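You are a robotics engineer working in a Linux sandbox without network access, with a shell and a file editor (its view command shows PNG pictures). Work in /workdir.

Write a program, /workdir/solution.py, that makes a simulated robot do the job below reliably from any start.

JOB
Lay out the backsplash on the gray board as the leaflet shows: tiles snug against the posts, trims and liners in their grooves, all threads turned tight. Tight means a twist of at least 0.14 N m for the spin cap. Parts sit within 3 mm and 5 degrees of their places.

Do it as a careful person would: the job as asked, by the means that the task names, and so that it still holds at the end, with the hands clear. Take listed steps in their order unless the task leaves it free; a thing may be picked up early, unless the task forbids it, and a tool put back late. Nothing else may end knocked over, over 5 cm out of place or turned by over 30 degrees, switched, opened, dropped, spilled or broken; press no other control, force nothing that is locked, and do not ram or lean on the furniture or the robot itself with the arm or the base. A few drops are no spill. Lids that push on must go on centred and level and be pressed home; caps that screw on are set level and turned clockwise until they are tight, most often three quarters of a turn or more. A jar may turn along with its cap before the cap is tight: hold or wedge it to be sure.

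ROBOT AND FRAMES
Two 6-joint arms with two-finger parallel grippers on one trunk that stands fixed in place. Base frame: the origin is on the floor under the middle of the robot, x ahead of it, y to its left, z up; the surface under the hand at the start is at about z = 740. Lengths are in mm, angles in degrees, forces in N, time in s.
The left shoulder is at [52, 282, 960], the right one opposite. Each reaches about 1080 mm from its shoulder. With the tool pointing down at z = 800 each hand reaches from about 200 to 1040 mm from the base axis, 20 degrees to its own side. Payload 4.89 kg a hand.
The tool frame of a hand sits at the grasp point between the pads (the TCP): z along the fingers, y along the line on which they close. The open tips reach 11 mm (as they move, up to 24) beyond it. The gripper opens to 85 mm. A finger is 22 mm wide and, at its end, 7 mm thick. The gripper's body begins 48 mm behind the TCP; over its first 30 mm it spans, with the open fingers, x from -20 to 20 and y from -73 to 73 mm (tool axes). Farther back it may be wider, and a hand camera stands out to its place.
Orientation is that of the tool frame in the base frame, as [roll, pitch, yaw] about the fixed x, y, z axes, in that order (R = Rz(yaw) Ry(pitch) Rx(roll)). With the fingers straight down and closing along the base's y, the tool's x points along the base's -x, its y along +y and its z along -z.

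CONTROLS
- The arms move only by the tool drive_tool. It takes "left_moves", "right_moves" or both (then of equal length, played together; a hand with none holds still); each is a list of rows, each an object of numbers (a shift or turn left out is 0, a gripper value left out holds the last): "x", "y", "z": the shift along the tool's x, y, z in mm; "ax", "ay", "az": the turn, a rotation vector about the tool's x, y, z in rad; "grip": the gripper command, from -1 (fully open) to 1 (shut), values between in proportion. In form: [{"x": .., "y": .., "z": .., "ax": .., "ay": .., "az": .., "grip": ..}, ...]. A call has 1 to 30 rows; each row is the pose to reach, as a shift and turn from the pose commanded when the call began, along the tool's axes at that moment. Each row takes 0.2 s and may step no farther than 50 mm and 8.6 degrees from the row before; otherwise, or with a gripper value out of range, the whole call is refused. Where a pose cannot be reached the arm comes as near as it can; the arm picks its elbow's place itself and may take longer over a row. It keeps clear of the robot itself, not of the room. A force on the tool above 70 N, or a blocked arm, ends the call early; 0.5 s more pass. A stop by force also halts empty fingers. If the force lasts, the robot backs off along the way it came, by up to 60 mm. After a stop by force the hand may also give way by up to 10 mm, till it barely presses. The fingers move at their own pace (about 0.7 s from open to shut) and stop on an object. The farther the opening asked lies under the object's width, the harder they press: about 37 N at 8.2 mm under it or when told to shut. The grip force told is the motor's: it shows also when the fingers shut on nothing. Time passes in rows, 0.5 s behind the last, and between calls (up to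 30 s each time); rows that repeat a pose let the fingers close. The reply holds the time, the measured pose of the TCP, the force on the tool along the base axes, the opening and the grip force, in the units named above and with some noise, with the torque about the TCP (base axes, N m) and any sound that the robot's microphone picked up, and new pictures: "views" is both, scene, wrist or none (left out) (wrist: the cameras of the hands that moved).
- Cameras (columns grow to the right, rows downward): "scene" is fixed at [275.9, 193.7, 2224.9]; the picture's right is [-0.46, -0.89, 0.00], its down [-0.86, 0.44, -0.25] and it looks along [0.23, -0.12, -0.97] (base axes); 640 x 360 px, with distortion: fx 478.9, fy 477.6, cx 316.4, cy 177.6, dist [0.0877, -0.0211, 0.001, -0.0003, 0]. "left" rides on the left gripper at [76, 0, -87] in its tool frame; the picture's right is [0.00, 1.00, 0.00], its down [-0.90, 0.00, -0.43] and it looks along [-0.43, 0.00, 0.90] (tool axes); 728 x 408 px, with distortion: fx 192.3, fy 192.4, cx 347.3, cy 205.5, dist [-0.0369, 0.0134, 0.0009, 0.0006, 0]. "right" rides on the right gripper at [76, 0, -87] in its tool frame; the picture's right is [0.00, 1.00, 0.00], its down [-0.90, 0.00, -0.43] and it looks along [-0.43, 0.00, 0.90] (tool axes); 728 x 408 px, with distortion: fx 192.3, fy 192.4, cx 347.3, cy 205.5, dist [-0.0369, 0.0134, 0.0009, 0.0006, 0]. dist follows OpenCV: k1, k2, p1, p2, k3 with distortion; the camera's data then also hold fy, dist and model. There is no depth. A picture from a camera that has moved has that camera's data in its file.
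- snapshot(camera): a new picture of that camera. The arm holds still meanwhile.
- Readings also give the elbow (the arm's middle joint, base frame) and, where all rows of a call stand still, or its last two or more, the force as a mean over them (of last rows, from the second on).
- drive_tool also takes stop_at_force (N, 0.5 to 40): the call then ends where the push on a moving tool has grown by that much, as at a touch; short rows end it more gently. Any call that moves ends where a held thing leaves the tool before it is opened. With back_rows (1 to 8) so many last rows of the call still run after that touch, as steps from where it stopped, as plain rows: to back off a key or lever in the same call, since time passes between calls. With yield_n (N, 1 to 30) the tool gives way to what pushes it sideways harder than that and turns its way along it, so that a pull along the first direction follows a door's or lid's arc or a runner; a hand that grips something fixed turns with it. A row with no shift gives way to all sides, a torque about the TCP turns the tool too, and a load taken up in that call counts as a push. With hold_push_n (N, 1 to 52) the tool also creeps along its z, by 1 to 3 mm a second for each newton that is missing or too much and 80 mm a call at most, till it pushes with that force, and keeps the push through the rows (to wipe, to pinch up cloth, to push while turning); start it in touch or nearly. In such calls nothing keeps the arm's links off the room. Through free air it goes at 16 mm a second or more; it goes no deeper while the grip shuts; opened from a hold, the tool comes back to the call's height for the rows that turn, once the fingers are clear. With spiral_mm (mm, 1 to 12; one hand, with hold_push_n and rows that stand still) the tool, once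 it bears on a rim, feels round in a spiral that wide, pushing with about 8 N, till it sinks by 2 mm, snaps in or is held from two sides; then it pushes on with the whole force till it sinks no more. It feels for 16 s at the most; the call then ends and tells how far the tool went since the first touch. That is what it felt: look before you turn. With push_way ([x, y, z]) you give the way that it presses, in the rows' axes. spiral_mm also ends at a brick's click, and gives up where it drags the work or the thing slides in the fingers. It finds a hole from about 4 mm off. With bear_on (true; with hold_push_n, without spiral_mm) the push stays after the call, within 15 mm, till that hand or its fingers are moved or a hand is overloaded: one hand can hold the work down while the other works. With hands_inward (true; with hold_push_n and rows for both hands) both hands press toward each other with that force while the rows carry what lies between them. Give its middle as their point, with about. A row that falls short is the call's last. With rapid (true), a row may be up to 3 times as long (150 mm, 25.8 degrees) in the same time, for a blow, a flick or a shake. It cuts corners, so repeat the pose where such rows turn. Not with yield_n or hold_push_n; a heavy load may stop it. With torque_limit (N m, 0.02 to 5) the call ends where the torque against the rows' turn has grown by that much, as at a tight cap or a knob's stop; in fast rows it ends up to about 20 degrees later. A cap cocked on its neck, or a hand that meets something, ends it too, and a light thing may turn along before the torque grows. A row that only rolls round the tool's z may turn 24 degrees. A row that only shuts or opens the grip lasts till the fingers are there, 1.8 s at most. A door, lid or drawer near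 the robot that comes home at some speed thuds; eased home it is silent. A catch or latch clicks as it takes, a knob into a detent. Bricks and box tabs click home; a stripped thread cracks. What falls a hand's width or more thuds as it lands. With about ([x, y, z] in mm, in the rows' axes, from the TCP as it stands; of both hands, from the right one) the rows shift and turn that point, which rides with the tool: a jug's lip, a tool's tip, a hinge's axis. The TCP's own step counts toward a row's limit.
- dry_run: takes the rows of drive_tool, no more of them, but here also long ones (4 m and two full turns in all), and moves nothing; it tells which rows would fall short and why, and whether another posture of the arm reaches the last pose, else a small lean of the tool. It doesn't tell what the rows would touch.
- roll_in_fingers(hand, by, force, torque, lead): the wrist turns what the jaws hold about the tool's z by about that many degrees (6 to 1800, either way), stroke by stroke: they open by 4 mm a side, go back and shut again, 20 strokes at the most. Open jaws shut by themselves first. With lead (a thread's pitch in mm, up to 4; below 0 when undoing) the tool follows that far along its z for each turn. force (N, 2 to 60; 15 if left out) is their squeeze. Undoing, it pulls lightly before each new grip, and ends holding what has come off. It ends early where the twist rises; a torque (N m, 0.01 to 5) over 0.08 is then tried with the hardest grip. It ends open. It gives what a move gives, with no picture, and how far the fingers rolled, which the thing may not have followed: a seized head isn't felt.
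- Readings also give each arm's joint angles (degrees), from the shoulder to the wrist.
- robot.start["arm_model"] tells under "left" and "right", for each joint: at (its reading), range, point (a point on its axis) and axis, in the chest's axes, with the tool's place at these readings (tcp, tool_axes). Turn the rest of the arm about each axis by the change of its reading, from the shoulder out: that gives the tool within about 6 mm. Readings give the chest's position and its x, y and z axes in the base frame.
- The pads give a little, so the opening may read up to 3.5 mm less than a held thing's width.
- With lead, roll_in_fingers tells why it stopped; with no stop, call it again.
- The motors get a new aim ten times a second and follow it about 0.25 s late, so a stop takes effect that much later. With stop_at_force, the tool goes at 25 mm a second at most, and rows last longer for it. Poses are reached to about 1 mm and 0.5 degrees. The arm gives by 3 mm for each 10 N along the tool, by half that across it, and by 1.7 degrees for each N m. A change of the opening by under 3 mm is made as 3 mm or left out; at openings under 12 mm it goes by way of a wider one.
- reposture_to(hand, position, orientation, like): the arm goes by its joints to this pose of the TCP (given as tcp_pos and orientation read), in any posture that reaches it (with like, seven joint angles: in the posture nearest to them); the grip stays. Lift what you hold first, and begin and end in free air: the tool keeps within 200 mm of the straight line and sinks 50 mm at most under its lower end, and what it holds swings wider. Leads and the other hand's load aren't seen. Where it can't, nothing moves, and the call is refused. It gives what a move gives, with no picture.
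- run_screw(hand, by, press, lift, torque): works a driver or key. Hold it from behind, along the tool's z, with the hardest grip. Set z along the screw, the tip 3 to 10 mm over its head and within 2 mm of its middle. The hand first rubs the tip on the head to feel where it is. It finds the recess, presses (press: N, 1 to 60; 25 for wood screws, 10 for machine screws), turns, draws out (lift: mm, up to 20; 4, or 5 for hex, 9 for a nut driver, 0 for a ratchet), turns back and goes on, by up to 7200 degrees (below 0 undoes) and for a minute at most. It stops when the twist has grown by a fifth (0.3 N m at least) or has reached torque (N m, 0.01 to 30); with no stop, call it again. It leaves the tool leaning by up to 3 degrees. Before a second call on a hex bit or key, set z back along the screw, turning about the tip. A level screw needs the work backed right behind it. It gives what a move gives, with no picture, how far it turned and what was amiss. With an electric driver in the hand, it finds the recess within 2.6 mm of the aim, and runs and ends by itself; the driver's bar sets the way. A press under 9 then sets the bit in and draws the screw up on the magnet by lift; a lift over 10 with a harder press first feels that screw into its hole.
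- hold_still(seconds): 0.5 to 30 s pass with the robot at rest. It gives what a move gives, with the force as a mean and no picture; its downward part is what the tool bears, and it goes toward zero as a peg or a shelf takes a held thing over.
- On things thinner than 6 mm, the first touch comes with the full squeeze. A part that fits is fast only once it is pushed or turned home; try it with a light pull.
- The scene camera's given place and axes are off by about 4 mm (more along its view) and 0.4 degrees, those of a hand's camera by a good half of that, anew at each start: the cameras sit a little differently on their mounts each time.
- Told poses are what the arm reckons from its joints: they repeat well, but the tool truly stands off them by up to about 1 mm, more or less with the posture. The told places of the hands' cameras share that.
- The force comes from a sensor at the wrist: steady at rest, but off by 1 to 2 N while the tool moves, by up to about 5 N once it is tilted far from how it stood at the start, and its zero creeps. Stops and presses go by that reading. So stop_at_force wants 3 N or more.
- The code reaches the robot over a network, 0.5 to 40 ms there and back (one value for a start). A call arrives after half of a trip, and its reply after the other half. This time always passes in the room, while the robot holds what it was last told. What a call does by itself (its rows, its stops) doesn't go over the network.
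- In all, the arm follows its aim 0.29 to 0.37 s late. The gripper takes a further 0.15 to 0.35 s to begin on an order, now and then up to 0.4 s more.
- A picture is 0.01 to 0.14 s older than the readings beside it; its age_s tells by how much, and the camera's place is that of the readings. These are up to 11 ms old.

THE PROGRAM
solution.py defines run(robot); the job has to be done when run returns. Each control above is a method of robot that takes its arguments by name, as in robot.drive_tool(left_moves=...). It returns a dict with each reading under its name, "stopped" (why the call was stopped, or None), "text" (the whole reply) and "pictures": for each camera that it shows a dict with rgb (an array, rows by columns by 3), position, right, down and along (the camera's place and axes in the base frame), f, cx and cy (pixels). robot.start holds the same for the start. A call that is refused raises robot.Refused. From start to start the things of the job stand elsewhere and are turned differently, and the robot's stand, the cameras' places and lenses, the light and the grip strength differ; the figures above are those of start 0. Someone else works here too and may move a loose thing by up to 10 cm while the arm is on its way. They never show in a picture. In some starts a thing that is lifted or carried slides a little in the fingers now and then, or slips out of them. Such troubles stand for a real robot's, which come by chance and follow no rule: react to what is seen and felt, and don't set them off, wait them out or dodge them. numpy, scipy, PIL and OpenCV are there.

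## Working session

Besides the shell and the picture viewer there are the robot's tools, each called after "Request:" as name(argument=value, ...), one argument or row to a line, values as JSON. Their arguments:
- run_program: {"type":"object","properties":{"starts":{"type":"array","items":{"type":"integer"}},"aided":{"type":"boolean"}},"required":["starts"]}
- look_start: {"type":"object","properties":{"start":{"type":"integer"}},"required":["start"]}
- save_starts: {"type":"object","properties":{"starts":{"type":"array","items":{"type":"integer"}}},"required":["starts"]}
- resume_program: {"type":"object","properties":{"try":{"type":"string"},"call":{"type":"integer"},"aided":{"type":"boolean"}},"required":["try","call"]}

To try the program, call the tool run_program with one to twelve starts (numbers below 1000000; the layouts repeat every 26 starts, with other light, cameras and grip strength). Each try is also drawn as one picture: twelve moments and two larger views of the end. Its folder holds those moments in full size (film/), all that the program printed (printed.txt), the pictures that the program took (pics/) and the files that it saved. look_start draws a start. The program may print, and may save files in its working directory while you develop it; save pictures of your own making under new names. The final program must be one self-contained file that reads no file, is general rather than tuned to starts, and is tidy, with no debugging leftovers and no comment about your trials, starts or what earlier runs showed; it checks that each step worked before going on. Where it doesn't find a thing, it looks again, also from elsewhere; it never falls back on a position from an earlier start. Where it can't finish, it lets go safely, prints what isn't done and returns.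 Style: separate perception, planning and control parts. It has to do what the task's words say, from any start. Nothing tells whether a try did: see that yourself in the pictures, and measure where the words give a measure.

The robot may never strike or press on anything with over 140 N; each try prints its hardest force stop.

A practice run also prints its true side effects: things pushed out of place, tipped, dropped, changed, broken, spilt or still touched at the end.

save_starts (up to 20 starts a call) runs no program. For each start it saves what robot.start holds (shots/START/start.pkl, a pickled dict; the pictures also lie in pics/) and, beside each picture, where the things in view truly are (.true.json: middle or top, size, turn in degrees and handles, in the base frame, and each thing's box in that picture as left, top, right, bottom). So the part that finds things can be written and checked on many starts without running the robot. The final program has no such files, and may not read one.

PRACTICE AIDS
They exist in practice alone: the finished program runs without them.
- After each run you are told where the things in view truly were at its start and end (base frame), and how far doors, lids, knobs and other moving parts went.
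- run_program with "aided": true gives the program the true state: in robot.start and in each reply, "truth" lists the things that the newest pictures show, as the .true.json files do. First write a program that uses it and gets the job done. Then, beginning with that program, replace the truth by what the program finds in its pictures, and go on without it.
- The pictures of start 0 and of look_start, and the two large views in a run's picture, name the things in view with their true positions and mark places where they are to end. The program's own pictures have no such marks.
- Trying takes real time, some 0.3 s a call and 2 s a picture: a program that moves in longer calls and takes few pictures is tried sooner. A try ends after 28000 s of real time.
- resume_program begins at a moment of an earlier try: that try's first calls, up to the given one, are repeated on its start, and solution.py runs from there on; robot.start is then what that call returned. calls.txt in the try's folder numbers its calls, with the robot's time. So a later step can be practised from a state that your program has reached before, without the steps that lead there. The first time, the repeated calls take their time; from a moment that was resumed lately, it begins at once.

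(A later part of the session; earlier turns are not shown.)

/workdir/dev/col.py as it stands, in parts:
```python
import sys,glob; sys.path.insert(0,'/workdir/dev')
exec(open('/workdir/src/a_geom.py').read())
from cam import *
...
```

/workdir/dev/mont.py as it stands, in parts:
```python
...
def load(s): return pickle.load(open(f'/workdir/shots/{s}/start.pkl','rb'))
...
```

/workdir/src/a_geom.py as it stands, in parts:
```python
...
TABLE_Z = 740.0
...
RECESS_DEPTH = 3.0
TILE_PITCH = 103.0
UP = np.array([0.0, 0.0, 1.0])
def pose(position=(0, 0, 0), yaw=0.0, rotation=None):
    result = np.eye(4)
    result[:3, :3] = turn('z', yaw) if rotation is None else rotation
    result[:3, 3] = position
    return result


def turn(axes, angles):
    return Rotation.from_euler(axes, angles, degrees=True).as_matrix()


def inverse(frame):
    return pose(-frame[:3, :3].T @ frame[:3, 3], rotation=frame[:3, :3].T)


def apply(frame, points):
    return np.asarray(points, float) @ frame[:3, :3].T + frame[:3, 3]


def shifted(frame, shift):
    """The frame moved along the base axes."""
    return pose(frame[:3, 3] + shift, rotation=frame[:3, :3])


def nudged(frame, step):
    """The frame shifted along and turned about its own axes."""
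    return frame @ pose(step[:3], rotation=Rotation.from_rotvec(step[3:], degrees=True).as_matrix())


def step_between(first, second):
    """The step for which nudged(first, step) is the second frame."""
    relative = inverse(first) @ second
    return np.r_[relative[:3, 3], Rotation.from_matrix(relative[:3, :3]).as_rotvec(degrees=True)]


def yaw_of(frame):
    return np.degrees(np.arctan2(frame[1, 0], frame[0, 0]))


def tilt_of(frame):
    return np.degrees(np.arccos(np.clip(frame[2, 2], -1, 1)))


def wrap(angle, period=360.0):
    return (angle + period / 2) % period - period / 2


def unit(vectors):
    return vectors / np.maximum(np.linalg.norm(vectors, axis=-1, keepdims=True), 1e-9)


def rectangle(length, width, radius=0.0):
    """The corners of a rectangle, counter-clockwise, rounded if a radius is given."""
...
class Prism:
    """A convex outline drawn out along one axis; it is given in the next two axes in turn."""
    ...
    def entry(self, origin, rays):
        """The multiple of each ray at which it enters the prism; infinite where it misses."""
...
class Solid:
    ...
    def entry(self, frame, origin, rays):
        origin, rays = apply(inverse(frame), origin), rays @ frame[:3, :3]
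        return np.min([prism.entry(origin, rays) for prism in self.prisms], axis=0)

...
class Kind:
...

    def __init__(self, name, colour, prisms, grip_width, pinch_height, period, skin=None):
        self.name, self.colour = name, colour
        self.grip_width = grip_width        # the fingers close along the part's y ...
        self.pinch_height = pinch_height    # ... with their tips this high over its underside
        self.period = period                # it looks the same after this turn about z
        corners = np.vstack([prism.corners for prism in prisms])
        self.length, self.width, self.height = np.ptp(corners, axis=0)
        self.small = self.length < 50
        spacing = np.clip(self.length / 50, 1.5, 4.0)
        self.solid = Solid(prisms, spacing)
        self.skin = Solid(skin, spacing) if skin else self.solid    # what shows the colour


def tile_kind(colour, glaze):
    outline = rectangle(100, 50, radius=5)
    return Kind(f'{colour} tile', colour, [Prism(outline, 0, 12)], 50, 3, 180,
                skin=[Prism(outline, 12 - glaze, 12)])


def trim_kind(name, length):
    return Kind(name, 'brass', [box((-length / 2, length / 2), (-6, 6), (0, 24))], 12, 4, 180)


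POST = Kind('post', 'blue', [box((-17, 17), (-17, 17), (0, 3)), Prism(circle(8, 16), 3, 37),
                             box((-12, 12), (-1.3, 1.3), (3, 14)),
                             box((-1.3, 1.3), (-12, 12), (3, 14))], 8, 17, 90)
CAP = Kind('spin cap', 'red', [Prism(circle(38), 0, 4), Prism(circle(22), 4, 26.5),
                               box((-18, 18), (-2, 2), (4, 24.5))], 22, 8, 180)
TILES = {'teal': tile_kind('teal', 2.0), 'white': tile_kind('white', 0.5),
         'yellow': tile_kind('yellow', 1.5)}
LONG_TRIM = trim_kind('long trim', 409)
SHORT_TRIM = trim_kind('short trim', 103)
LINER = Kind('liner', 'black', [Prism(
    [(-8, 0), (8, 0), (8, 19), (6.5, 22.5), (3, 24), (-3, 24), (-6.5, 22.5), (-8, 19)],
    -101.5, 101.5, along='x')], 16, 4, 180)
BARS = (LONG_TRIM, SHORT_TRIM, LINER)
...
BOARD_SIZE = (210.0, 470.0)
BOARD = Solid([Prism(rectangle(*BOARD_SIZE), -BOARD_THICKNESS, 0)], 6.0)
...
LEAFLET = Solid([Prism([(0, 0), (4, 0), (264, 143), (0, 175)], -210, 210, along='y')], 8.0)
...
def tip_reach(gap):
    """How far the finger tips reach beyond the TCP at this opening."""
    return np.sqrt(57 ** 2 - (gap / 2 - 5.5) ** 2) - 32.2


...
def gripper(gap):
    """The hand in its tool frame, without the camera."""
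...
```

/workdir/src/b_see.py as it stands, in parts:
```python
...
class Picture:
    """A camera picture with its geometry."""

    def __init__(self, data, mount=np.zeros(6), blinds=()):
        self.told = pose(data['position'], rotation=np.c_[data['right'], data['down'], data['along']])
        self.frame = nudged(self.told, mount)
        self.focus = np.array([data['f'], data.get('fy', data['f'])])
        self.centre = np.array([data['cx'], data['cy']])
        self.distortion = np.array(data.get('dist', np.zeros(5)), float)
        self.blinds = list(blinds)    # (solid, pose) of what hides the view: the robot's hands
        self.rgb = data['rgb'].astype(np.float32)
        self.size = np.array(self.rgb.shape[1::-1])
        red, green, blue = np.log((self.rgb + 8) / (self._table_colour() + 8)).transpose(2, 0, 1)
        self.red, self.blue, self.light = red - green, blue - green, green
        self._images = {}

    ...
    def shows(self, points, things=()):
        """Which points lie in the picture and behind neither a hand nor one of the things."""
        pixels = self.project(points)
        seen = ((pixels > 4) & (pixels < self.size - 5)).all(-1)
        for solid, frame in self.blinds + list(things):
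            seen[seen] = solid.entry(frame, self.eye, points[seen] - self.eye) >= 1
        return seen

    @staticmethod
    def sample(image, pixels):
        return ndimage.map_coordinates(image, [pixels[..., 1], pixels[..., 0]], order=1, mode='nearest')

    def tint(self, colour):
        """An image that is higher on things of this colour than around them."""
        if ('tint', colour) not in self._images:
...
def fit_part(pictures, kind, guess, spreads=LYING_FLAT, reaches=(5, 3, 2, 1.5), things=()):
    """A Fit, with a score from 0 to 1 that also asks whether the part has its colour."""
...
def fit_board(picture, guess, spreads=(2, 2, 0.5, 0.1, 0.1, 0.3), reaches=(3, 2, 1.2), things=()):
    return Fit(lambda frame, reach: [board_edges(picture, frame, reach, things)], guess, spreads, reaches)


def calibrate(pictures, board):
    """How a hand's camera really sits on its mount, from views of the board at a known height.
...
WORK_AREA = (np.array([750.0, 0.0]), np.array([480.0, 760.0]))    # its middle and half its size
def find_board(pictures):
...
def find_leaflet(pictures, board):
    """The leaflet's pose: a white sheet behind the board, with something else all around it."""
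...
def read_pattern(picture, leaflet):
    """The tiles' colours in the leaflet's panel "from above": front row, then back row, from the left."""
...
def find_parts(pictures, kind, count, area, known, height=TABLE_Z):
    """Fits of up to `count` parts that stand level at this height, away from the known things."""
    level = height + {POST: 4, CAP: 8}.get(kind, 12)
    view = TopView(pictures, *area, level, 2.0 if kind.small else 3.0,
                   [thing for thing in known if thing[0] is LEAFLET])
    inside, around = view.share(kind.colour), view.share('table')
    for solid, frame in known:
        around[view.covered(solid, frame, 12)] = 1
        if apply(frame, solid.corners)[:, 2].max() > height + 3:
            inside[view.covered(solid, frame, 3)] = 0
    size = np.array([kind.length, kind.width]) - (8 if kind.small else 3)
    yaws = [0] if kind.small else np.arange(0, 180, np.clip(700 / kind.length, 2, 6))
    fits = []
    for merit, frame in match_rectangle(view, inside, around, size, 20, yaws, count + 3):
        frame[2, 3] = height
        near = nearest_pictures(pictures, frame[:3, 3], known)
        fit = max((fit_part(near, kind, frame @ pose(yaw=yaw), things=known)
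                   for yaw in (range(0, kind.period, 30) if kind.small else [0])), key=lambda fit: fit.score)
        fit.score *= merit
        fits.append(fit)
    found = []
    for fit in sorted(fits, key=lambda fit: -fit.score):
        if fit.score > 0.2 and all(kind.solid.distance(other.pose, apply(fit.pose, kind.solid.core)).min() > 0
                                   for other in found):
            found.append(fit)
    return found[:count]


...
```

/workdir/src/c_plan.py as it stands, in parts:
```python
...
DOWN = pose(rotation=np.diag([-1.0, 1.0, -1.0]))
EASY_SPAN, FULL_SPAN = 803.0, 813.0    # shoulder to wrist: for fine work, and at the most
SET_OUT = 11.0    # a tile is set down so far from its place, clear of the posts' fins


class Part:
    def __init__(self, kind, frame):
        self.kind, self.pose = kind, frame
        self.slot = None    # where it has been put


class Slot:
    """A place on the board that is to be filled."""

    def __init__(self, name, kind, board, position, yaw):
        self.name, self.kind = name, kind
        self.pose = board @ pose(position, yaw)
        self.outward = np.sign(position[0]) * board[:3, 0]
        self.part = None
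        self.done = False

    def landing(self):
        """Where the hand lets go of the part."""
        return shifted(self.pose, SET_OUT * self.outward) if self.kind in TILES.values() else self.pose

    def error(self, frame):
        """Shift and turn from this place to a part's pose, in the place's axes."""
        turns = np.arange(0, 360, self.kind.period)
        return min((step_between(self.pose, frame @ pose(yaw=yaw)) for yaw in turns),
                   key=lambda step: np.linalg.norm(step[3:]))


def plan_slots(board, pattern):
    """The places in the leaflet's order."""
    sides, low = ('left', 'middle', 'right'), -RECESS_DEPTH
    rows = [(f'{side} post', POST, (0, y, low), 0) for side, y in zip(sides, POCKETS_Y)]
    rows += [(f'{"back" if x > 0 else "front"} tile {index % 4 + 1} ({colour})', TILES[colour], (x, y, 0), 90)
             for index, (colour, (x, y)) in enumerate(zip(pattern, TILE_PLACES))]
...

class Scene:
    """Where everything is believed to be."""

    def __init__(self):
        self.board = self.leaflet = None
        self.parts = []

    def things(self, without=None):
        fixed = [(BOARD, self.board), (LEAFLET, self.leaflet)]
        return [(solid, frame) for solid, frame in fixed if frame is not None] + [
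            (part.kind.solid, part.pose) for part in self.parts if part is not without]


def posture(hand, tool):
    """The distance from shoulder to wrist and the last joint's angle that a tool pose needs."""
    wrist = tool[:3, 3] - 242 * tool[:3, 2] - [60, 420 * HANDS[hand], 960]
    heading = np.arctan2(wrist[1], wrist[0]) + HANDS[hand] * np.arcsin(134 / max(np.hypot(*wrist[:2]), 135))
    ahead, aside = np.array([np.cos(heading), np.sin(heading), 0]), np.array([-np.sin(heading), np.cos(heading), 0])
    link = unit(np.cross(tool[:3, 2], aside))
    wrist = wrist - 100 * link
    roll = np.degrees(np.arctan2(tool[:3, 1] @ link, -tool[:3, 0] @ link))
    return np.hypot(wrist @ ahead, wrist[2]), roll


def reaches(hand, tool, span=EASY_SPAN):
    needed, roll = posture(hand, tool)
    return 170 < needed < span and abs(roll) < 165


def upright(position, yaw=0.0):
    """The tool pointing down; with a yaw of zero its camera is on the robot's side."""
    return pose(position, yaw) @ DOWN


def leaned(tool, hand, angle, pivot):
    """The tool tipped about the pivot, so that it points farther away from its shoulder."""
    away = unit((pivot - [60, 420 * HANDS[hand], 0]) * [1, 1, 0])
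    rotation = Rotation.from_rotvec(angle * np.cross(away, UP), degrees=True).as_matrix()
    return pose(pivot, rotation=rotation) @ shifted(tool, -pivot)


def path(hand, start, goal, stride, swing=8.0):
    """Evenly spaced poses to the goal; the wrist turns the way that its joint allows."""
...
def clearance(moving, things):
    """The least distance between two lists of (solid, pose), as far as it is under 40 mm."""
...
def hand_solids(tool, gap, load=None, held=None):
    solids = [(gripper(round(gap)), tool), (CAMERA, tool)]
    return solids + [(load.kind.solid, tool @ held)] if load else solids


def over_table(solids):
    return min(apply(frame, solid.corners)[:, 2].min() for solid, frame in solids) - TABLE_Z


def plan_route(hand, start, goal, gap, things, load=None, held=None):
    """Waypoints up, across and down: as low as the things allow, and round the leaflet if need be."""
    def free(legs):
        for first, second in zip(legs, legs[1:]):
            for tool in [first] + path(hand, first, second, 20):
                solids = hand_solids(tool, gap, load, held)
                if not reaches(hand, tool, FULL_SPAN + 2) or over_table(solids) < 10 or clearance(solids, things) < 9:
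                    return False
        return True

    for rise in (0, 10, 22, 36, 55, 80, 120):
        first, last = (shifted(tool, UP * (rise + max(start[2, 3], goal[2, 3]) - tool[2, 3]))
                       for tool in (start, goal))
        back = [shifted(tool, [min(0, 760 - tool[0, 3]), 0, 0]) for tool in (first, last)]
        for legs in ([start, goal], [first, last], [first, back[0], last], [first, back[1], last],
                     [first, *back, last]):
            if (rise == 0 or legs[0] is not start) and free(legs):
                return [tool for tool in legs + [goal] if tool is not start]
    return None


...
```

View /workdir/tmp/a.png

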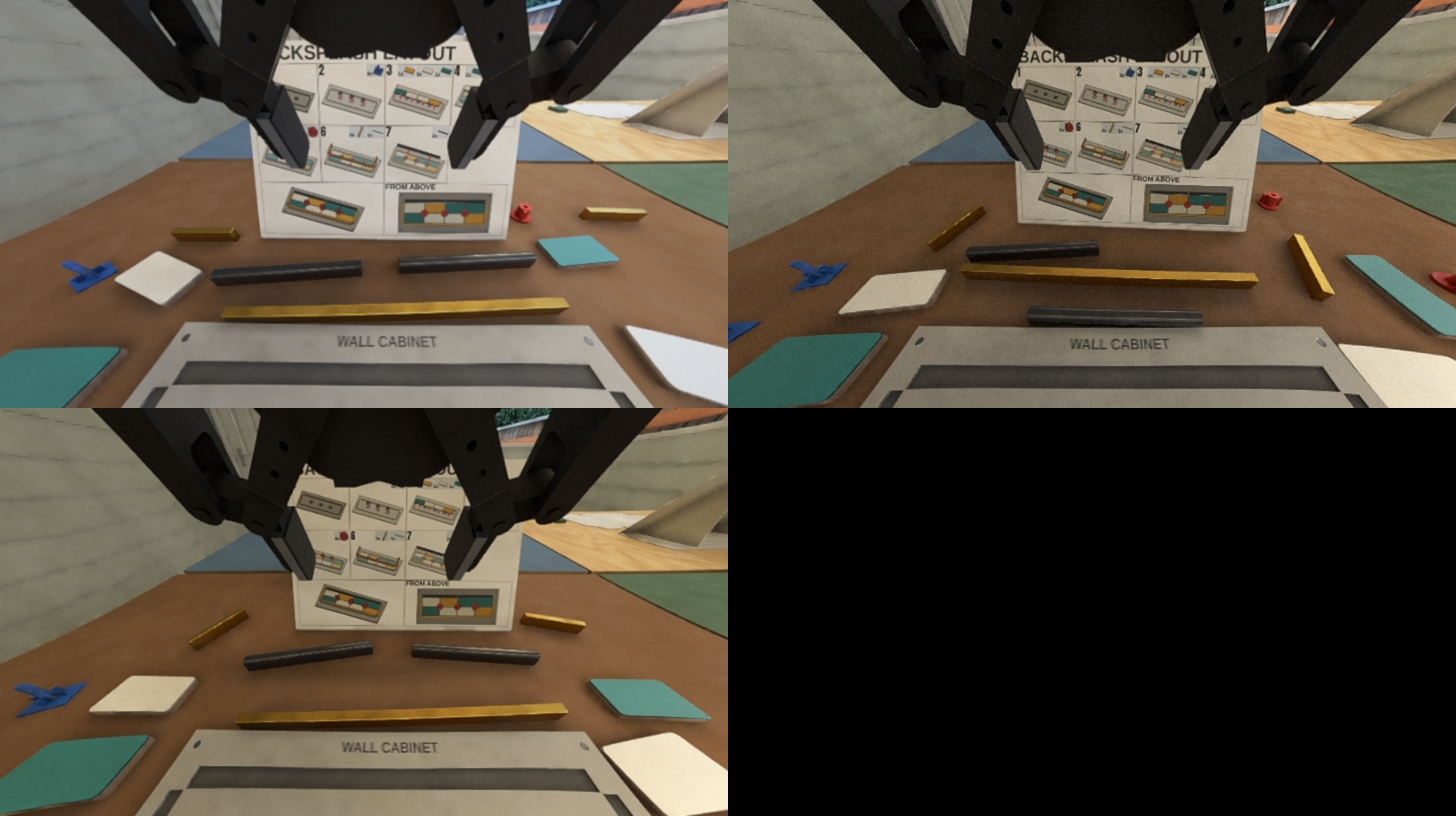

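```bash
cd /workdir && python3 - <<'E'
import re
g=open('src/a_geom.py').read()
g=g.replace("""    def __init__(self, name, colour, prisms, grip_width, pinch_height, period, skin=None):
        self.name, self.colour = name, colour
        self.grip_width = grip_width        # the fingers close along the part's y ...
        self.pinch_height = pinch_height    # ... with their tips this high over its underside
        self.period = period                # it looks the same after this turn about z
""","""    def __init__(self, name, colour, prisms, grip_width, pinch_heights, period, skin=None):
        self.name, self.colour = name, colour
        self.grip_width = grip_width          # the fingers close along the part's y ...
        self.pinch_heights = pinch_heights    # ... with their tips this high over its underside
        self.period = period                  # it looks the same after this turn about z
""")
g=g.replace("[Prism(outline, 0, 12)], 50, 3, 180,","[Prism(outline, 0, 12)], 50, (3,), 180,")
g=g.replace("(0, 24))], 12, 4, 180)","(0, 24))], 12, (4, 14), 180)")
g=g.replace("(3, 14))], 8, 17, 90)","(3, 14))], 8, (17, 26), 90)")
g=g.replace("(4, 24.5))], 22, 8, 180)","(4, 24.5))], 22, (8, 14), 180)")
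g=g.replace("along='x')], 16, 4, 180)","along='x')], 16, (4, 14), 180)")
open('src/a_geom.py','w').write(g)

b=open('src/b_see.py').read()
b=b.replace("""    def __init__(self, data, mount=np.zeros(6), blinds=()):
        self.told = pose(data['position'], rotation=np.c_[data['right'], data['down'], data['along']])
""","""    def __init__(self, data, anchor, mount, blinds):
        axes = Rotation.from_matrix(np.c_[data['right'], data['down'], data['along']]).as_matrix()
        self.told = anchor @ pose(data['position'], rotation=axes)
""")
b=b.replace("""        for solid, frame in self.blinds + list(things):
            seen[seen] = solid.entry(frame, self.eye, points[seen] - self.eye) >= 1
        return seen
""","""        for solid, frame in self.blinds + list(things):
            rays = points[seen] - self.eye
            seen[seen] = (1 - solid.entry(frame, self.eye, rays)) * np.linalg.norm(rays, axis=-1) < 1.5
        return seen

    def move(self, change):
        \"\"\"Moves the camera, and the hands with it.\"\"\"
        self.told, self.frame = change @ self.told, change @ self.frame
        self.blinds = [(solid, change @ frame) for solid, frame in self.blinds]
""")
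b=b.replace("if fit.score > 0.2 and all(","if fit.score > 0.28 and all(")
open('src/b_see.py','w').write(b)

c=open('src/c_plan.py').read()
i=c.index("def plan_route(")
c=c[:i]+'''def plan_hover(tool, gap, things, load=None, held=None):
    """The tool raised until the hand and its load are clear of everything."""
    for rise in range(0, 150, 3):
        solids = hand_solids(shifted(tool, rise * UP), gap, load, held)
        if over_table(solids) > 12 and clearance(solids, things) > 11:
            break
    return shifted(tool, rise * UP)


def plan_route(hand, start, goal, gap, things, load=None, held=None):
    """Waypoints up, across and down: as low as the things allow, and round the leaflet if need be.

    A long way leads over the height of the loose parts, since any of them may have been moved.
    """
    floor = 10 if np.linalg.norm(goal[:2, 3] - start[:2, 3]) < 40 else 32

    def free(legs):
        for first, second in zip(legs, legs[1:]):
            for tool in [first] + path(hand, first, second, 20):
                solids = hand_solids(tool, gap, load, held)
                if not reaches(hand, tool, FULL_SPAN + 2) or over_table(solids) < floor or clearance(solids, things) < 9:
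                    return False
        return True

    if free([start, goal]):
        return [goal]
    for rise in (0, 10, 22, 36, 55, 80, 120):
        first, last = (shifted(tool, UP * (rise + max(start[2, 3], goal[2, 3]) - tool[2, 3]))
                       for tool in (start, goal))
        back = [shifted(tool, [min(0, 760 - tool[0, 3]), 0, 0]) for tool in (first, last)]
        for legs in ([first, last], [first, back[0], last], [first, back[1], last], [first, *back, last]):
            if free(legs):
                legs = [start] + legs + [goal]
                return [tool for before, tool in zip(legs, legs[1:]) if abs(tool - before).max() > 1e-3]
    return None


def plan_view(hand, point, yaw, height, things):
    """A pose that shows the point just in front of the open fingers, or None."""
    for turn_by, lean in itertools.product((0, 30, -30, 60, -60, 90, -90), range(0, 46, 5)):
        tool = leaned(upright(point + height * UP, yaw + turn_by), hand, lean, point)
        if reaches(hand, tool) and clearance(hand_solids(tool, 85), things) > 12:
            return tool
    return None


class Grasp:
    """How a hand takes a part: `held` is the part's pose in the tool frame once it is gripped."""

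    def __init__(self, hand, kind, height, yaw, offset=0, pitch=0, roll=0, spare=22):
        self.hand, self.kind, self.gap = hand, kind, kind.grip_width + spare
        self.square = pitch == roll == 0
        dip = np.sin(np.radians([abs(pitch), abs(roll)]))
        self.height = height + 11 * dip[0] + (spare / 2 + 7) * dip[1]
        tip = pose((0, 0, -tip_reach(kind.grip_width)))
        self.held = inverse(pose((offset, 0, self.height), yaw) @ pose(rotation=turn('y', pitch)) @ DOWN @ tip)
        self._rolled = pose((0, 0, kind.width / 2 * dip[1]), rotation=turn('x', roll))

    def tool(self, frame):
        """The tool's pose for gripping the part where it lies."""
        return frame @ self._rolled @ inverse(self.held)

    def hover(self, frame):
        """The tool's pose before it goes in, with the finger tips just over the part."""
        return self.tool(frame) @ pose((0, 0, min(self.height - self.kind.height, -10) - 18))

    def room(self, frame, things):
        """The open hand's clearance on its way in."""
        tool = self.tool(frame)
        if over_table(hand_solids(tool, self.kind.grip_width)) < 1.5:
            return -1.0
        return min(clearance(hand_solids(place, self.gap), things)
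                   for place in (tool, tool @ pose((0, 0, -15)), self.hover(frame)))

    def serves(self, slot):
        """Whether the part can go straight to its place in this grasp."""
        return self.square and bool(landing_tools(self.hand, slot, self.held))


def landing_tools(hand, slot, held):
    """The tool poses that would put a held part into its place, the easiest first."""
    tools = [slot.landing() @ pose(yaw=yaw) @ inverse(held) for yaw in range(0, 360, slot.kind.period)]
    return sorted((tool for tool in tools if reaches(hand, tool)), key=lambda tool: abs(posture(hand, tool)[1]))


def grasp_choices(kind, frame, slot):
    """Grasps that the arms can reach: first the square ones, then the leaning ones, the simplest first."""
    offsets = [0] if kind.small else [0, 10, -10, 20, -20] + ([40, -40] if kind is LINER else [])
    yaws = [yaw + skew for yaw in range(0, 360, kind.period) for skew in ((0, 25, -25) if kind.small else [0])]
    rolls = range(-24, 25, 6) if kind in BARS else [0]
    for leans in ([(0, 0)], [lean for lean in itertools.product(range(-48, 49, 8), rolls) if any(lean)]):
        ranked = []
        for hand, height, yaw, offset, lean in itertools.product(HANDS, kind.pinch_heights, yaws, offsets, leans):
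            grasp = Grasp(hand, kind, height, yaw, offset, *lean)
            tool = grasp.tool(frame)
            if reaches(hand, tool):
                span, roll = posture(hand, tool)
                cost = (abs(lean[0]) + 2.5 * abs(lean[1]) + 0.2 * abs(offset) + 0.3 * height
                        + 2 * (yaw % kind.period != 0) + abs(roll) / 60 + span / 100
                        - HANDS[hand] * frame[1, 3] / 40 + 100 * (not grasp.serves(slot)))
                ranked.append((cost, hand, (height, yaw, offset, *lean)))
        yield from sorted(ranked)[:150]


def plan_grasp(kind, frame, slot, things):
    """The simplest grasp with room around it; failing that, the one with the most room."""
    best, most = None, 0.5
    for _, hand, choice in grasp_choices(kind, frame, slot):
        for spare in (22, 14, 8):
            grasp = Grasp(hand, kind, *choice, spare)
            room = min(grasp.room(frame, things), spare / 2 - 1)
            if room > 3.5 or (room > 1.8 and choice[0] > 12 and spare > 8):
                return grasp
            if room > most:
                best, most = grasp, room
    return best


def plan_stopover(hand, part, held, slot, things):
    """A free spot on the table, near the held part, from which it can go straight to its place."""
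    here, kind = part.pose[:2, 3], part.kind
    spots = [(np.hypot(x - here[0], y - here[1]) + 2 * abs(turn_by), x, y, turn_by)
             for x in range(420, 920, 20) for y in range(-480, 481, 30) for turn_by in (0, 15, -15, 40, -40)]
    for _, x, y, turn_by in sorted(spots):
        frame = pose((x, y, TABLE_Z), yaw_of(part.pose) + turn_by)
        tool = frame @ inverse(held)
        if not reaches(hand, tool) or clearance([(kind.solid, frame)], things) < 24:
            continue
        onward = (Grasp(other, kind, kind.pinch_heights[0], yaw)
                  for other in HANDS for yaw in range(0, 360, kind.period))
        if clearance(hand_solids(tool, kind.grip_width + 16), things) > 8 and any(
                reaches(grasp.hand, grasp.tool(frame), EASY_SPAN - 15) and grasp.serves(slot)
                and grasp.room(frame, things) > 6 for grasp in onward):
            return frame
    return None


def plan_push(hand, slot, frame, board):
    """The next push that a tile needs to be snug, as the fingers' gap and the tool's first and last pose."""
    place = apply(inverse(board), slot.pose[:3, 3])
    outline = apply(inverse(board) @ frame, rectangle(100, 50) @ np.eye(2, 3))
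    for axis, half, gap in ((0, 25, 50), (1, 50, 20)):
        side = np.sign(place[axis])
        proud = np.sort(side * outline[:, axis])[-2:] - abs(place[axis]) - half
        if proud.max() > 1.1 if axis == 0 else proud.mean() > 0.8 and abs(place[1]) > TILE_PITCH:
            outward = side * board[:3, axis]
            end = slot.pose[:3, 3] + (half + 11.2) * outward + (3 + tip_reach(gap)) * UP
            last = min((upright(end, yaw_of(board) + 90 * axis + yaw) for yaw in (0, 180)),
                       key=lambda tool: abs(posture(hand, tool)[1]))
            return gap, shifted(last, (proud.max() + 5) * outward), last
    return None
'''
open('src/c_plan.py','w').write(c)
E
cat > src/d_ctrl.py <<'E'


# ======================================================================================
# Control: the hands, and the steps of the job with their checks
# ======================================================================================

WIDE = 85.0
BAR_HOLD = 16.0    # finger tips over a bar's underside, so that they stay above the tiles
TIGHT = 0.2        # N m; the job asks for 0.14


class Setback(Exception):
    """A step did not work out; after a new look it may be tried again."""


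class Hand:
    """One arm with its gripper and its camera."""

    def __init__(self, robot, name):
        self.robot, self.name, self.readings = robot, name, dict(robot.start)
        self.anchor = np.eye(4)     # takes the poses that the arm tells into the scene
        self.mount = np.zeros(6)    # from the camera's told frame to its true one
        self.aim = self.tool        # the pose commanded last
        self.load = self.held = None

    def reading(self, name):
        return np.array(self.readings[f'{self.name}_{name}'], float)

    @property
    def tool(self):
        return self.anchor @ pose(self.reading('tcp_pos'), rotation=turn('xyz', self.reading('orientation')))

    @property
    def gap(self):
        return float(self.reading('finger_gap'))

    def correct(self, change):
        """Takes into account that the hand stands otherwise in the scene than was thought."""
        self.anchor, self.aim = change @ self.anchor, change @ self.aim

    def send(self, steps, gap=None, **options):
        """One call, whose rows are steps from the aim. Tells whether a touch ended it."""
        rows = [dict(zip(('x', 'y', 'z', 'ax', 'ay', 'az'), np.r_[step[:3], np.radians(step[3:])].tolist()))
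                for step in steps]
        if gap is not None:
            rows[0]['grip'] = 1 - 2 * min(gap, WIDE) / WIDE
        try:
            self.readings.update(self.robot.drive_tool(**{f'{self.name}_moves': rows}, **options))
        except self.robot.Refused as refusal:
            raise Setback(f'the {self.name} arm refused a move: {refusal}') from None
        stop = self.readings['stopped']
        self.aim = self.tool if stop else nudged(self.aim, steps[-1])
        if 'hold_push_n' in options and not stop:
            self.aim = self.tool @ pose((0, 0, 0.3 * options['hold_push_n']))
        if self.load:
            part = self.load
            part.pose = self.tool @ self.held
            if self.gap < part.kind.grip_width - 5 or 'left the tool' in (stop or ''):
                self.load, part.lost = None, True
                raise Setback(f'the {part.kind.name} slipped out of the fingers')
        if stop and 'asked' not in stop:
            raise Setback(f'the {self.name} arm was {stop}')
        return bool(stop)

    def follow(self, tools, gap=None, **options):
        for first in range(0, len(tools), 20):
            if self.send([step_between(self.aim, tool) for tool in tools[first:first + 20]], gap, **options):
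                return True
        return False

    def move(self, goal, gap=None):
        """A straight move through free air."""
        self.follow(path(self.name, self.aim, goal, 30 if self.load else 45) + [goal], gap)
        lag = step_between(self.aim, self.tool)
        if np.linalg.norm(lag[:3]) > 1.5 or np.linalg.norm(lag[3:]) > 0.7:
            self.aim = self.tool

    def settle(self, goal, tolerance=0.3, lever=50.0):
        """Brings the measured pose onto the goal; a turn counts by what it does at the lever's end."""
        for _ in range(4):
            miss = step_between(self.tool, goal)
            if np.hypot(*miss[:2]) < tolerance and abs(miss[2]) < 1 and (
                    np.radians(abs(miss[3:])) * [40, 0.5 * lever, lever] < tolerance).all():
                break
            self.move(nudged(self.aim, miss))
        self.aim = nudged(goal, np.clip(step_between(goal, self.tool), -0.3, 0.3) * [0, 0, 1, 0, 0, 0])

    def feel(self, goal, stride=1.5, force=4.0):
        """A slow straight move that ends at a touch; tells whether there was one."""
        return self.follow(path(self.name, self.aim, goal, stride), stop_at_force=force)

    def grip(self, gap):
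        self.send([np.zeros(6)], gap)

    def release(self, gap):
        self.load = None
        self.grip(gap)

    def twist(self, angle, pace, **options):
        """Turns about the tool's z, clockwise if positive; tells whether the torque ended it."""
        count = int(np.ceil(abs(angle) / pace))
        return self.send([np.r_[np.zeros(5), angle * share] for share in np.arange(1, count + 1) / count], **options)

    def solids(self):
        return hand_solids(self.tool, self.gap, self.load, self.held)


class Job:
    """The whole task: looks at the table, then fills one place after the other."""

    def __init__(self, robot):
        self.robot = robot
        self.hands = {name: Hand(robot, name) for name in HANDS}
        self.scene = Scene()
        self.slots = []

    # ---------------------------------------------------------------- moving about

    def travel(self, hand, goal, gap=None):
        route = plan_route(hand.name, hand.aim, goal, max(hand.gap, gap or 0), self.scene.things(hand.load),
                           hand.load, hand.held)
        if route is None:
            raise Setback(f'no free way for the {hand.name} hand')
        for index, tool in enumerate(route):
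            hand.move(tool, gap if index or len(route) == 1 else None)

    def rise(self, hand):
        """Straight up, until the hand and its load are clear."""
        hand.move(plan_hover(hand.aim, hand.gap, self.scene.things(hand.load), hand.load, hand.held))

    def park(self, hand):
        place = upright((450, 600 * HANDS[hand.name], 1000))
        if np.linalg.norm(hand.aim[:3, 3] - place[:3, 3]) > 20:
            self.travel(hand, place, WIDE)

    def use(self, name):
        """Clears the other hand out of the way."""
        for hand in self.hands.values():
            if hand.name != name:
                self.park(hand)
        return self.hands[name]

    def nearest_hand(self, point):
        busy = min(self.hands.values(), key=lambda hand: abs(hand.aim[1, 3]))
        return busy.name if HANDS[busy.name] * point[1] > -230 else 'left' if point[1] > 0 else 'right'

    # ---------------------------------------------------------------- looking

    def look(self, hand):
        """A new picture. Where it shows enough of the board, the hand is brought into line with that."""
        data = self.robot.snapshot(camera=hand.name)['pictures'][hand.name]
        blinds = [(gripper(round(each.gap)), each.tool) for each in self.hands.values()]
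        picture = Picture(data, hand.anchor, hand.mount, blinds)
        if self.slots:
            change = align(picture, self.scene)
            picture.move(change)
            hand.correct(change)
        return picture

    def look_at(self, point, yaw=0.0, height=115.0, name=None):
        hand = self.use(name or self.nearest_hand(point))
        view = plan_view(hand.name, point, yaw, height, self.scene.things())
        if view is None:
            raise Setback(f'no view of {point[:2].round()}')
        self.travel(hand, view, WIDE)
        return self.look(hand)

    def survey(self, views):
        """Pictures of the whole table; each view is a place, a yaw and a lean for the left hand."""
        pictures = []
        for name, side in HANDS.items():
            hand = self.use(name) if self.slots else self.hands[name]
            for (x, y, z), yaw, lean in views:
                point = np.array([x, side * y, z], float)
                tool = upright(point, side * yaw) @ pose(rotation=turn('y', -lean))
                if reaches(name, tool) and clearance(hand_solids(tool, WIDE), self.scene.things()) > 12:
                    self.travel(hand, tool, WIDE)
                    pictures.append((hand, self.look(hand)))
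        return pictures

    def calibrate_hand(self, hand):
        """Feels how high the board is for this hand, then finds how its camera is mounted."""
        board = self.scene.board
        spot = upright(apply(board, (-86, 0, tip_reach(0))), yaw_of(board))
        self.travel(hand, shifted(spot, 70 * UP))
        hand.move(shifted(spot, 40 * UP), 0)
        hand.feel(shifted(spot, 6 * UP), 5)
        if hand.feel(shifted(spot, -6 * UP), 1, 3) and abs(hand.tool[2, 3] - spot[2, 3]) < 4:
            log('touch', hand.name, hand.tool[2, 3] - spot[2, 3], hand.reading('wrist_force'))  # DEV
            hand.correct(pose((spot[2, 3] - hand.tool[2, 3]) * UP))
        hand.move(shifted(spot, 50 * UP))
        pictures = []
        for x, y, yaw in ((0, 0, -90), (-30, 90, -20), (-30, -90, 20), (0, 0, 90)):
            self.travel(hand, upright(apply(board, (x, y, 100)), yaw_of(board) + yaw), WIDE)
            pictures.append(self.look(hand))
        mount, seen, support = calibrate(pictures, board)
        log('calibrated', hand.name, mount, seen[:3, 3], yaw_of(seen), tilt_of(seen), support)  # DEV
        if support < 0.4:
            raise Setback(f'the {hand.name} camera could not be calibrated')
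        hand.mount = mount
        return pose(seen[:3, 3], yaw_of(seen))

    def read_leaflet(self):
        board = self.scene.board
        for ahead, aside, height in ((160, 0, 208), (140, -80, 190), (120, 70, 230), (60, 0, 250)):
            hand = self.use(self.nearest_hand(board[:3, 3]))
            self.travel(hand, upright(apply(board, (ahead, aside, height))) @ pose(rotation=turn('y', -25)), WIDE)
            picture = self.look(hand)
            leaflet = find_leaflet([picture], board)
            pattern = leaflet is not None and read_pattern(picture, leaflet)
            if pattern:
                self.scene.leaflet = leaflet
                return pattern, picture
        raise Setback('the leaflet could not be read')

    def prepare(self):
        """Finds the board, the leaflet and the parts, and plans the places."""
        views = []
        for round_of_views in SURVEYS:
            views += self.survey(round_of_views)
            self.scene.board = find_board([picture for _, picture in views])
            if self.scene.board is not None:
                break
        else:
            raise Setback('the board was not found')
        for index, name in enumerate(HANDS):
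            hand = self.use(name)
            seen = self.calibrate_hand(hand)
            if index == 0:
                self.scene.board = seen
            hand.correct(self.scene.board @ inverse(seen))
        for hand, picture in views:
            picture.frame = hand.anchor @ nudged(picture.told, hand.mount)
        pattern, picture = self.read_leaflet()
        self.slots = plan_slots(self.scene.board, pattern)
        add_missing(self.scene, self.slots, [picture for _, picture in views] + [picture])
        log('pattern', pattern, len(self.scene.parts), 'parts')  # DEV

    def search(self, kind):
        """Looks for lost parts: first round the places where they were, then all over the table."""
        def found():
            return any(part.kind is kind and not part.slot for part in self.scene.parts)

        for part in [part for part in self.scene.parts if part.lost]:
            self.scene.parts.remove(part)
            point = np.r_[part.pose[:2, 3], TABLE_Z]
            pictures = [self.look_at(point, yaw, 170) for yaw in (-45, 45)]
            review(self.scene, pictures)
            add_missing(self.scene, self.slots, pictures, (point[:2], 200 + part.kind.length / 2))
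        for views in SURVEYS:
            if found():
                return
            pictures = [picture for _, picture in self.survey(views)]
            review(self.scene, pictures)
            self.scene.parts = [part for part in self.scene.parts if not part.lost]
            add_missing(self.scene, self.slots, pictures)
        if not found():
            raise Setback(f'no {kind.name} was found')

    # ---------------------------------------------------------------- taking a part

    def choose(self, slot):
        """The loose part that is easiest to bring to the place, and a grasp for it."""
        if any(part.lost for part in self.scene.parts) or not self.scene.loose(slot.kind):
            self.search(slot.kind)
        options = []
        for part in self.scene.loose(slot.kind):
            grasp = plan_grasp(part.kind, part.pose, slot, self.scene.things(part))
            if grasp:
                way = np.linalg.norm(part.pose[:3, 3] - slot.pose[:3, 3])
                options.append((way + 500 * (not grasp.serves(slot)), part, grasp))
        if not options:
            raise Setback(f'no {slot.kind.name} can be gripped')
        return min(options, key=lambda option: option[0])[1:]

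    def approach(self, part, grasp, slot):
        """Brings the open hand over the part, looking from afar and from near by. Returns the grasp."""
        for _ in range(4):
            across = 90 * (part.kind is LONG_TRIM)
            yaw = yaw_of(grasp.tool(part.pose) @ DOWN)
            far = self.look_at(part.pose[:3, 3], wrap(yaw + across, 180) if across else yaw,
                               150 if part.kind in BARS else 115, grasp.hand)
            hand = self.hands[grasp.hand]
            review(self.scene, [far], part)
            if part.lost:
                raise Setback(f'the {part.kind.name} is not where it was')
            grasp = plan_grasp(part.kind, part.pose, slot, self.scene.things(part))
            if grasp is None:
                raise Setback(f'the {part.kind.name} cannot be gripped')
            if grasp.hand == hand.name:
                self.travel(hand, shifted(grasp.hover(part.pose), 4 * UP), grasp.gap)
                if confirm(self.scene, part, far, self.look(hand)):
                    return grasp
        raise Setback(f'the {part.kind.name} does not stay in sight')

    def take(self, part, grasp, slot):
        """Grips the part and lifts it. Returns the hand, and whether the grasp is fit for the place."""
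        grasp = self.approach(part, grasp, slot)
        hand, kind, tool = self.hands[grasp.hand], part.kind, grasp.tool(part.pose)
        log('take', kind.name, hand.name, part.pose[:3, 3], round(yaw_of(part.pose)), 'gap', grasp.gap, 'height', grasp.height, 'lean', round(180 - tilt_of(tool)), truth_of(part))  # DEV
        hand.settle(grasp.hover(part.pose), 0.6)
        if hand.feel(tool, 5, 5) and step_between(hand.tool, tool)[2] > 2:
            hand.move(grasp.hover(part.pose))
            raise Setback(f'the fingers met something beside the {kind.name}')
        hand.grip(0)
        if kind in BARS and grasp.serves(slot):
            hand.grip(kind.grip_width + 7)
            hand.move(tool @ pose((0, 0, grasp.height - BAR_HOLD)))
            hand.grip(0)
        if not -4.5 < hand.gap - kind.grip_width < 2.5:
            hand.grip(grasp.gap)
            hand.move(grasp.hover(part.pose))
            raise Setback(f'the fingers missed the {kind.name}')
        hand.load, hand.held = part, shifted(grasp.held, step_between(hand.tool, tool)[:3] * [1, 0, 1])
        if not grasp.square:
            hand.move(shifted(hand.aim, 8 * UP))
        self.rise(hand)
        return hand, grasp.serves(slot)

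    def set_aside(self, hand, slot):
        """Puts the load down on a free spot of the table."""
        part, things = hand.load, self.scene.things(hand.load)
        spot = plan_stopover(hand.name, part, hand.held, slot, things)
        if spot is None:
            raise Setback(f'no free spot for the {part.kind.name}')
        tool = spot @ inverse(hand.held)
        self.travel(hand, plan_hover(tool, hand.gap, things, part, hand.held))
        hand.move(shifted(tool, 8 * UP))
        hand.feel(shifted(tool, -5 * UP))
        log('aside', spot[:2, 3], hand.tool[2, 3] - tool[2, 3])  # DEV
        hand.release(part.kind.grip_width + 16)
        part.pose = spot
        hand.move(hand.aim @ pose((0, 0, -30)))
        self.rise(hand)

    # ---------------------------------------------------------------- putting it in its place

    def line_up(self, hand, slot):
        """Carries the load over its place and looks how it sits in the fingers. Returns the tool's goal."""
        part, things = hand.load, self.scene.things(hand.load)
        tools = landing_tools(hand.name, slot, hand.held)
        if not tools:
            raise Setback(f'the {slot.name} is out of reach')
        self.travel(hand, plan_hover(tools[0], hand.gap, things, part, hand.held))
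        picture = self.look(hand)
        before = hand.held  # DEV
        hand.held = fit_held([picture], part.kind, hand.tool, hand.held, things)
        part.pose = hand.tool @ hand.held
        log('held', step_between(before, hand.held), truth_of(part))  # DEV
        tools = landing_tools(hand.name, slot, hand.held)
        goal = min(tools, key=lambda tool: np.linalg.norm(step_between(hand.tool, tool)[3:]), default=None)
        if goal is None or 180 - tilt_of(goal) > 12:
            raise Setback(f'the {part.kind.name} has turned in the fingers')
        return goal

    def lower(self, hand, goal, level, tolerance=0.3):
        """Down to just over the level of the first touch, then on by feel. Returns the height over the goal."""
        lever = max(50, hand.load.kind.length / 2)
        hand.settle(shifted(goal, (hand.tool[2, 3] - goal[2, 3]) * UP), 1.0)
        if not hand.feel(shifted(goal, (level + 3) * UP), 4):
            hand.settle(shifted(goal, (level + 3) * UP), tolerance, lever)
            hand.feel(shifted(goal, -2.5 * UP))
        log('lowered', step_between(goal, hand.tool), hand.reading('wrist_force'), hand.reading('wrist_torque'))  # DEV
        return hand.tool[2, 3] - goal[2, 3]

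    def rub_in(self, hand, goal, radius):
        """Circles with a light push, so that the load drops into its recess. Returns the height left."""
        sway = np.degrees(min(0.6 * radius / (hand.load.kind.length / 2), 0.06))
        pressed = shifted(goal, (hand.tool[2, 3] - goal[2, 3] - 2) * UP)
        angles = np.linspace(0, 2 * np.pi, 9)
        hand.follow([pressed] + [nudged(pressed, np.r_[radius * np.cos(angle), radius * np.sin(angle), 0, 0, 0,
                                                       sway * np.sin(2 * angle)]) for angle in angles] + [pressed])
        hand.move(shifted(hand.tool, 0.5 * UP))
        hand.feel(shifted(hand.aim, -5 * UP))
        log('rubbed', radius, step_between(goal, hand.tool), hand.reading('wrist_force'), hand.reading('wrist_torque'))  # DEV
        return hand.tool[2, 3] - goal[2, 3]

    def insert(self, hand, slot):
        """Seats a post or a bar in its recess."""
        for _ in range(3):
            goal = self.line_up(hand, slot)
            height = self.lower(hand, goal, RECESS_DEPTH)
            for radius in (1.0, 1.6, 2.4):
                if 1.0 < height < 7:
                    height = self.rub_in(hand, goal, radius)
            if height <= 1.0:
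                hand.release(slot.kind.grip_width + (20 if slot.kind is POST else 9))
                return
            self.rise(hand)
        raise Setback(f'the {slot.name} does not go in')

    def lay(self, hand, slot):
        """Sets a tile down beside its place."""
        part, goal = hand.load, self.line_up(hand, slot)
        if self.lower(hand, goal, 0, 0.4) > 2.5:
            self.rise(hand)
            raise Setback(f'something is in the way of the {slot.name}')
        hand.release(slot.kind.grip_width + 6)
        part.pose = pose((*part.pose[:2, 3], slot.pose[2, 3]), yaw_of(part.pose))

    def push_home(self, hand, slot):
        """Pushes a tile against the posts with the sides of the fingers, until it is seen to be snug."""
        part = slot.part
        for _ in range(3):
            push = plan_push(hand.name, slot, part.pose, self.scene.board)
            if push is None:
                return
            gap, first, last = push
            self.travel(hand, plan_hover(first, gap + 6, self.scene.things()), gap)
            if not hand.feel(first, 5, 5):
                hand.settle(first)
                hand.feel(last)
                log('pushed', step_between(last, hand.tool), hand.reading('wrist_force'))  # DEV
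                hand.move(shifted(hand.aim, 4 * unit(first[:3, 3] - last[:3, 3])))
                part.pose = slot.pose
            self.rise(hand)
            self.inspect(hand, slot)

    def start_thread(self, hand, slot):
        """Sets a cap over its post's stem and turns it until it has dropped onto the thread."""
        stem_top = POST.height - RECESS_DEPTH - TILES['white'].height
        for _ in range(3):
            goal = self.line_up(hand, slot)
            height = self.lower(hand, goal, stem_top)
            for radius in (0.8, 1.4, 2.2):
                if height > stem_top - 5:
                    self.rub_in(hand, goal, radius)
                    hand.feel(shifted(hand.aim, (goal[2, 3] - hand.aim[2, 3]) * UP))
                    height = hand.tool[2, 3] - goal[2, 3]
            log('cap at', height)  # DEV
            if height < 10:
                return goal
            self.rise(hand)
        raise Setback(f'the {slot.name} does not go onto its post')

    def tighten(self, hand, slot, goal):
        """Turns a cap clockwise, half a turn at a time, until it bears the twist asked for."""
        hand.load = None
        for _ in range(20):
            room = 130 - posture(hand.name, hand.tool)[1]
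            if room < 25:
                grasp = hand.tool
                grasp[:2, 3] = goal[:2, 3]
                hand.send([np.r_[0, 0, -2, 0, 0, 0]], 48)
                hand.twist(-180, 23)
                hand.aim = hand.tool
                hand.settle(upright(grasp[:3, 3], yaw_of(grasp @ DOWN) + 180), 0.6)
                hand.grip(0)
            elif hand.twist(min(room, 200), 8, torque_limit=0.1, hold_push_n=4):
                if hand.twist(30, 1.5, torque_limit=0.22):
                    hand.twist(2, 2)
                    log('tight?', hand.reading('wrist_torque'), hand.tool[2, 3] - goal[2, 3], hand.gap)  # DEV
                    if hand.reading('wrist_torque')[2] > TIGHT:
                        break
            log('stroke', round(room), hand.tool[:3, 3] - goal[:3, 3], hand.reading('wrist_torque'), hand.gap)  # DEV
        else:
            hand.grip(48)
            raise Setback(f'the {slot.name} does not get tight')
        yaw = yaw_of(hand.tool @ hand.held)
        hand.twist(-2, 2)
        hand.grip(48)
        slot.part.pose = pose(slot.pose[:3, 3], yaw)

    def inspect(self, hand, slot):
        """Looks at a part that has just been put down."""
        part = slot.part
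        hand.move(shifted(hand.aim, max(0, slot.pose[2, 3] + 70 - hand.aim[2, 3]) * UP), 70)
        fit = fit_placed([self.look(hand)], part, self.scene.things(part))
        log('inspect', round(fit.score, 2), slot.error(fit.pose), truth_of(part))  # DEV
        if fit.score < SURE:
            part.lost = True
            raise Setback(f'the {slot.name} is not in its place')
        part.pose = fit.pose

    def fill(self, slot):
        """One attempt at a place: fetches a part, puts it there and checks it."""
        part, grasp = self.choose(slot)
        hand, ready = self.take(part, grasp, slot)
        if not ready:
            self.set_aside(hand, slot)
            return
        if slot.kind is CAP:
            goal = self.start_thread(hand, slot)
            slot.assign(part)
            self.tighten(hand, slot, goal)
        elif slot.kind in TILES.values():
            self.lay(hand, slot)
        else:
            self.insert(hand, slot)
        slot.assign(part)
        self.rise(hand)
        if slot.kind in TILES.values():
            self.push_home(hand, slot)
        else:
            self.inspect(hand, slot)
        if not slot.holds(part.pose):
            raise Setback(f'the {slot.name} does not sit right')
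        slot.done = True

    # ---------------------------------------------------------------- the job as a whole

    def recover(self, slot):
        """After a setback: empties the hands and lifts them clear."""
        if slot.part:
            slot.assign(None)
        for hand in self.hands.values():
            self.rise(hand)
            if hand.load:
                self.set_aside(hand, slot)

    def work(self):
        for slot in self.slots:
            for _ in range(6):
                log('==', slot.name)  # DEV
                try:
                    self.fill(slot)
                except Setback as setback:
                    print(f'{slot.name}: {setback}')
                    self.recover(slot)
                if slot.done:
                    break
            else:
                return

    def finish(self):
        for hand in self.hands.values():
            self.rise(hand)
            self.park(hand)
        missing = [slot.name for slot in self.slots if not slot.done]
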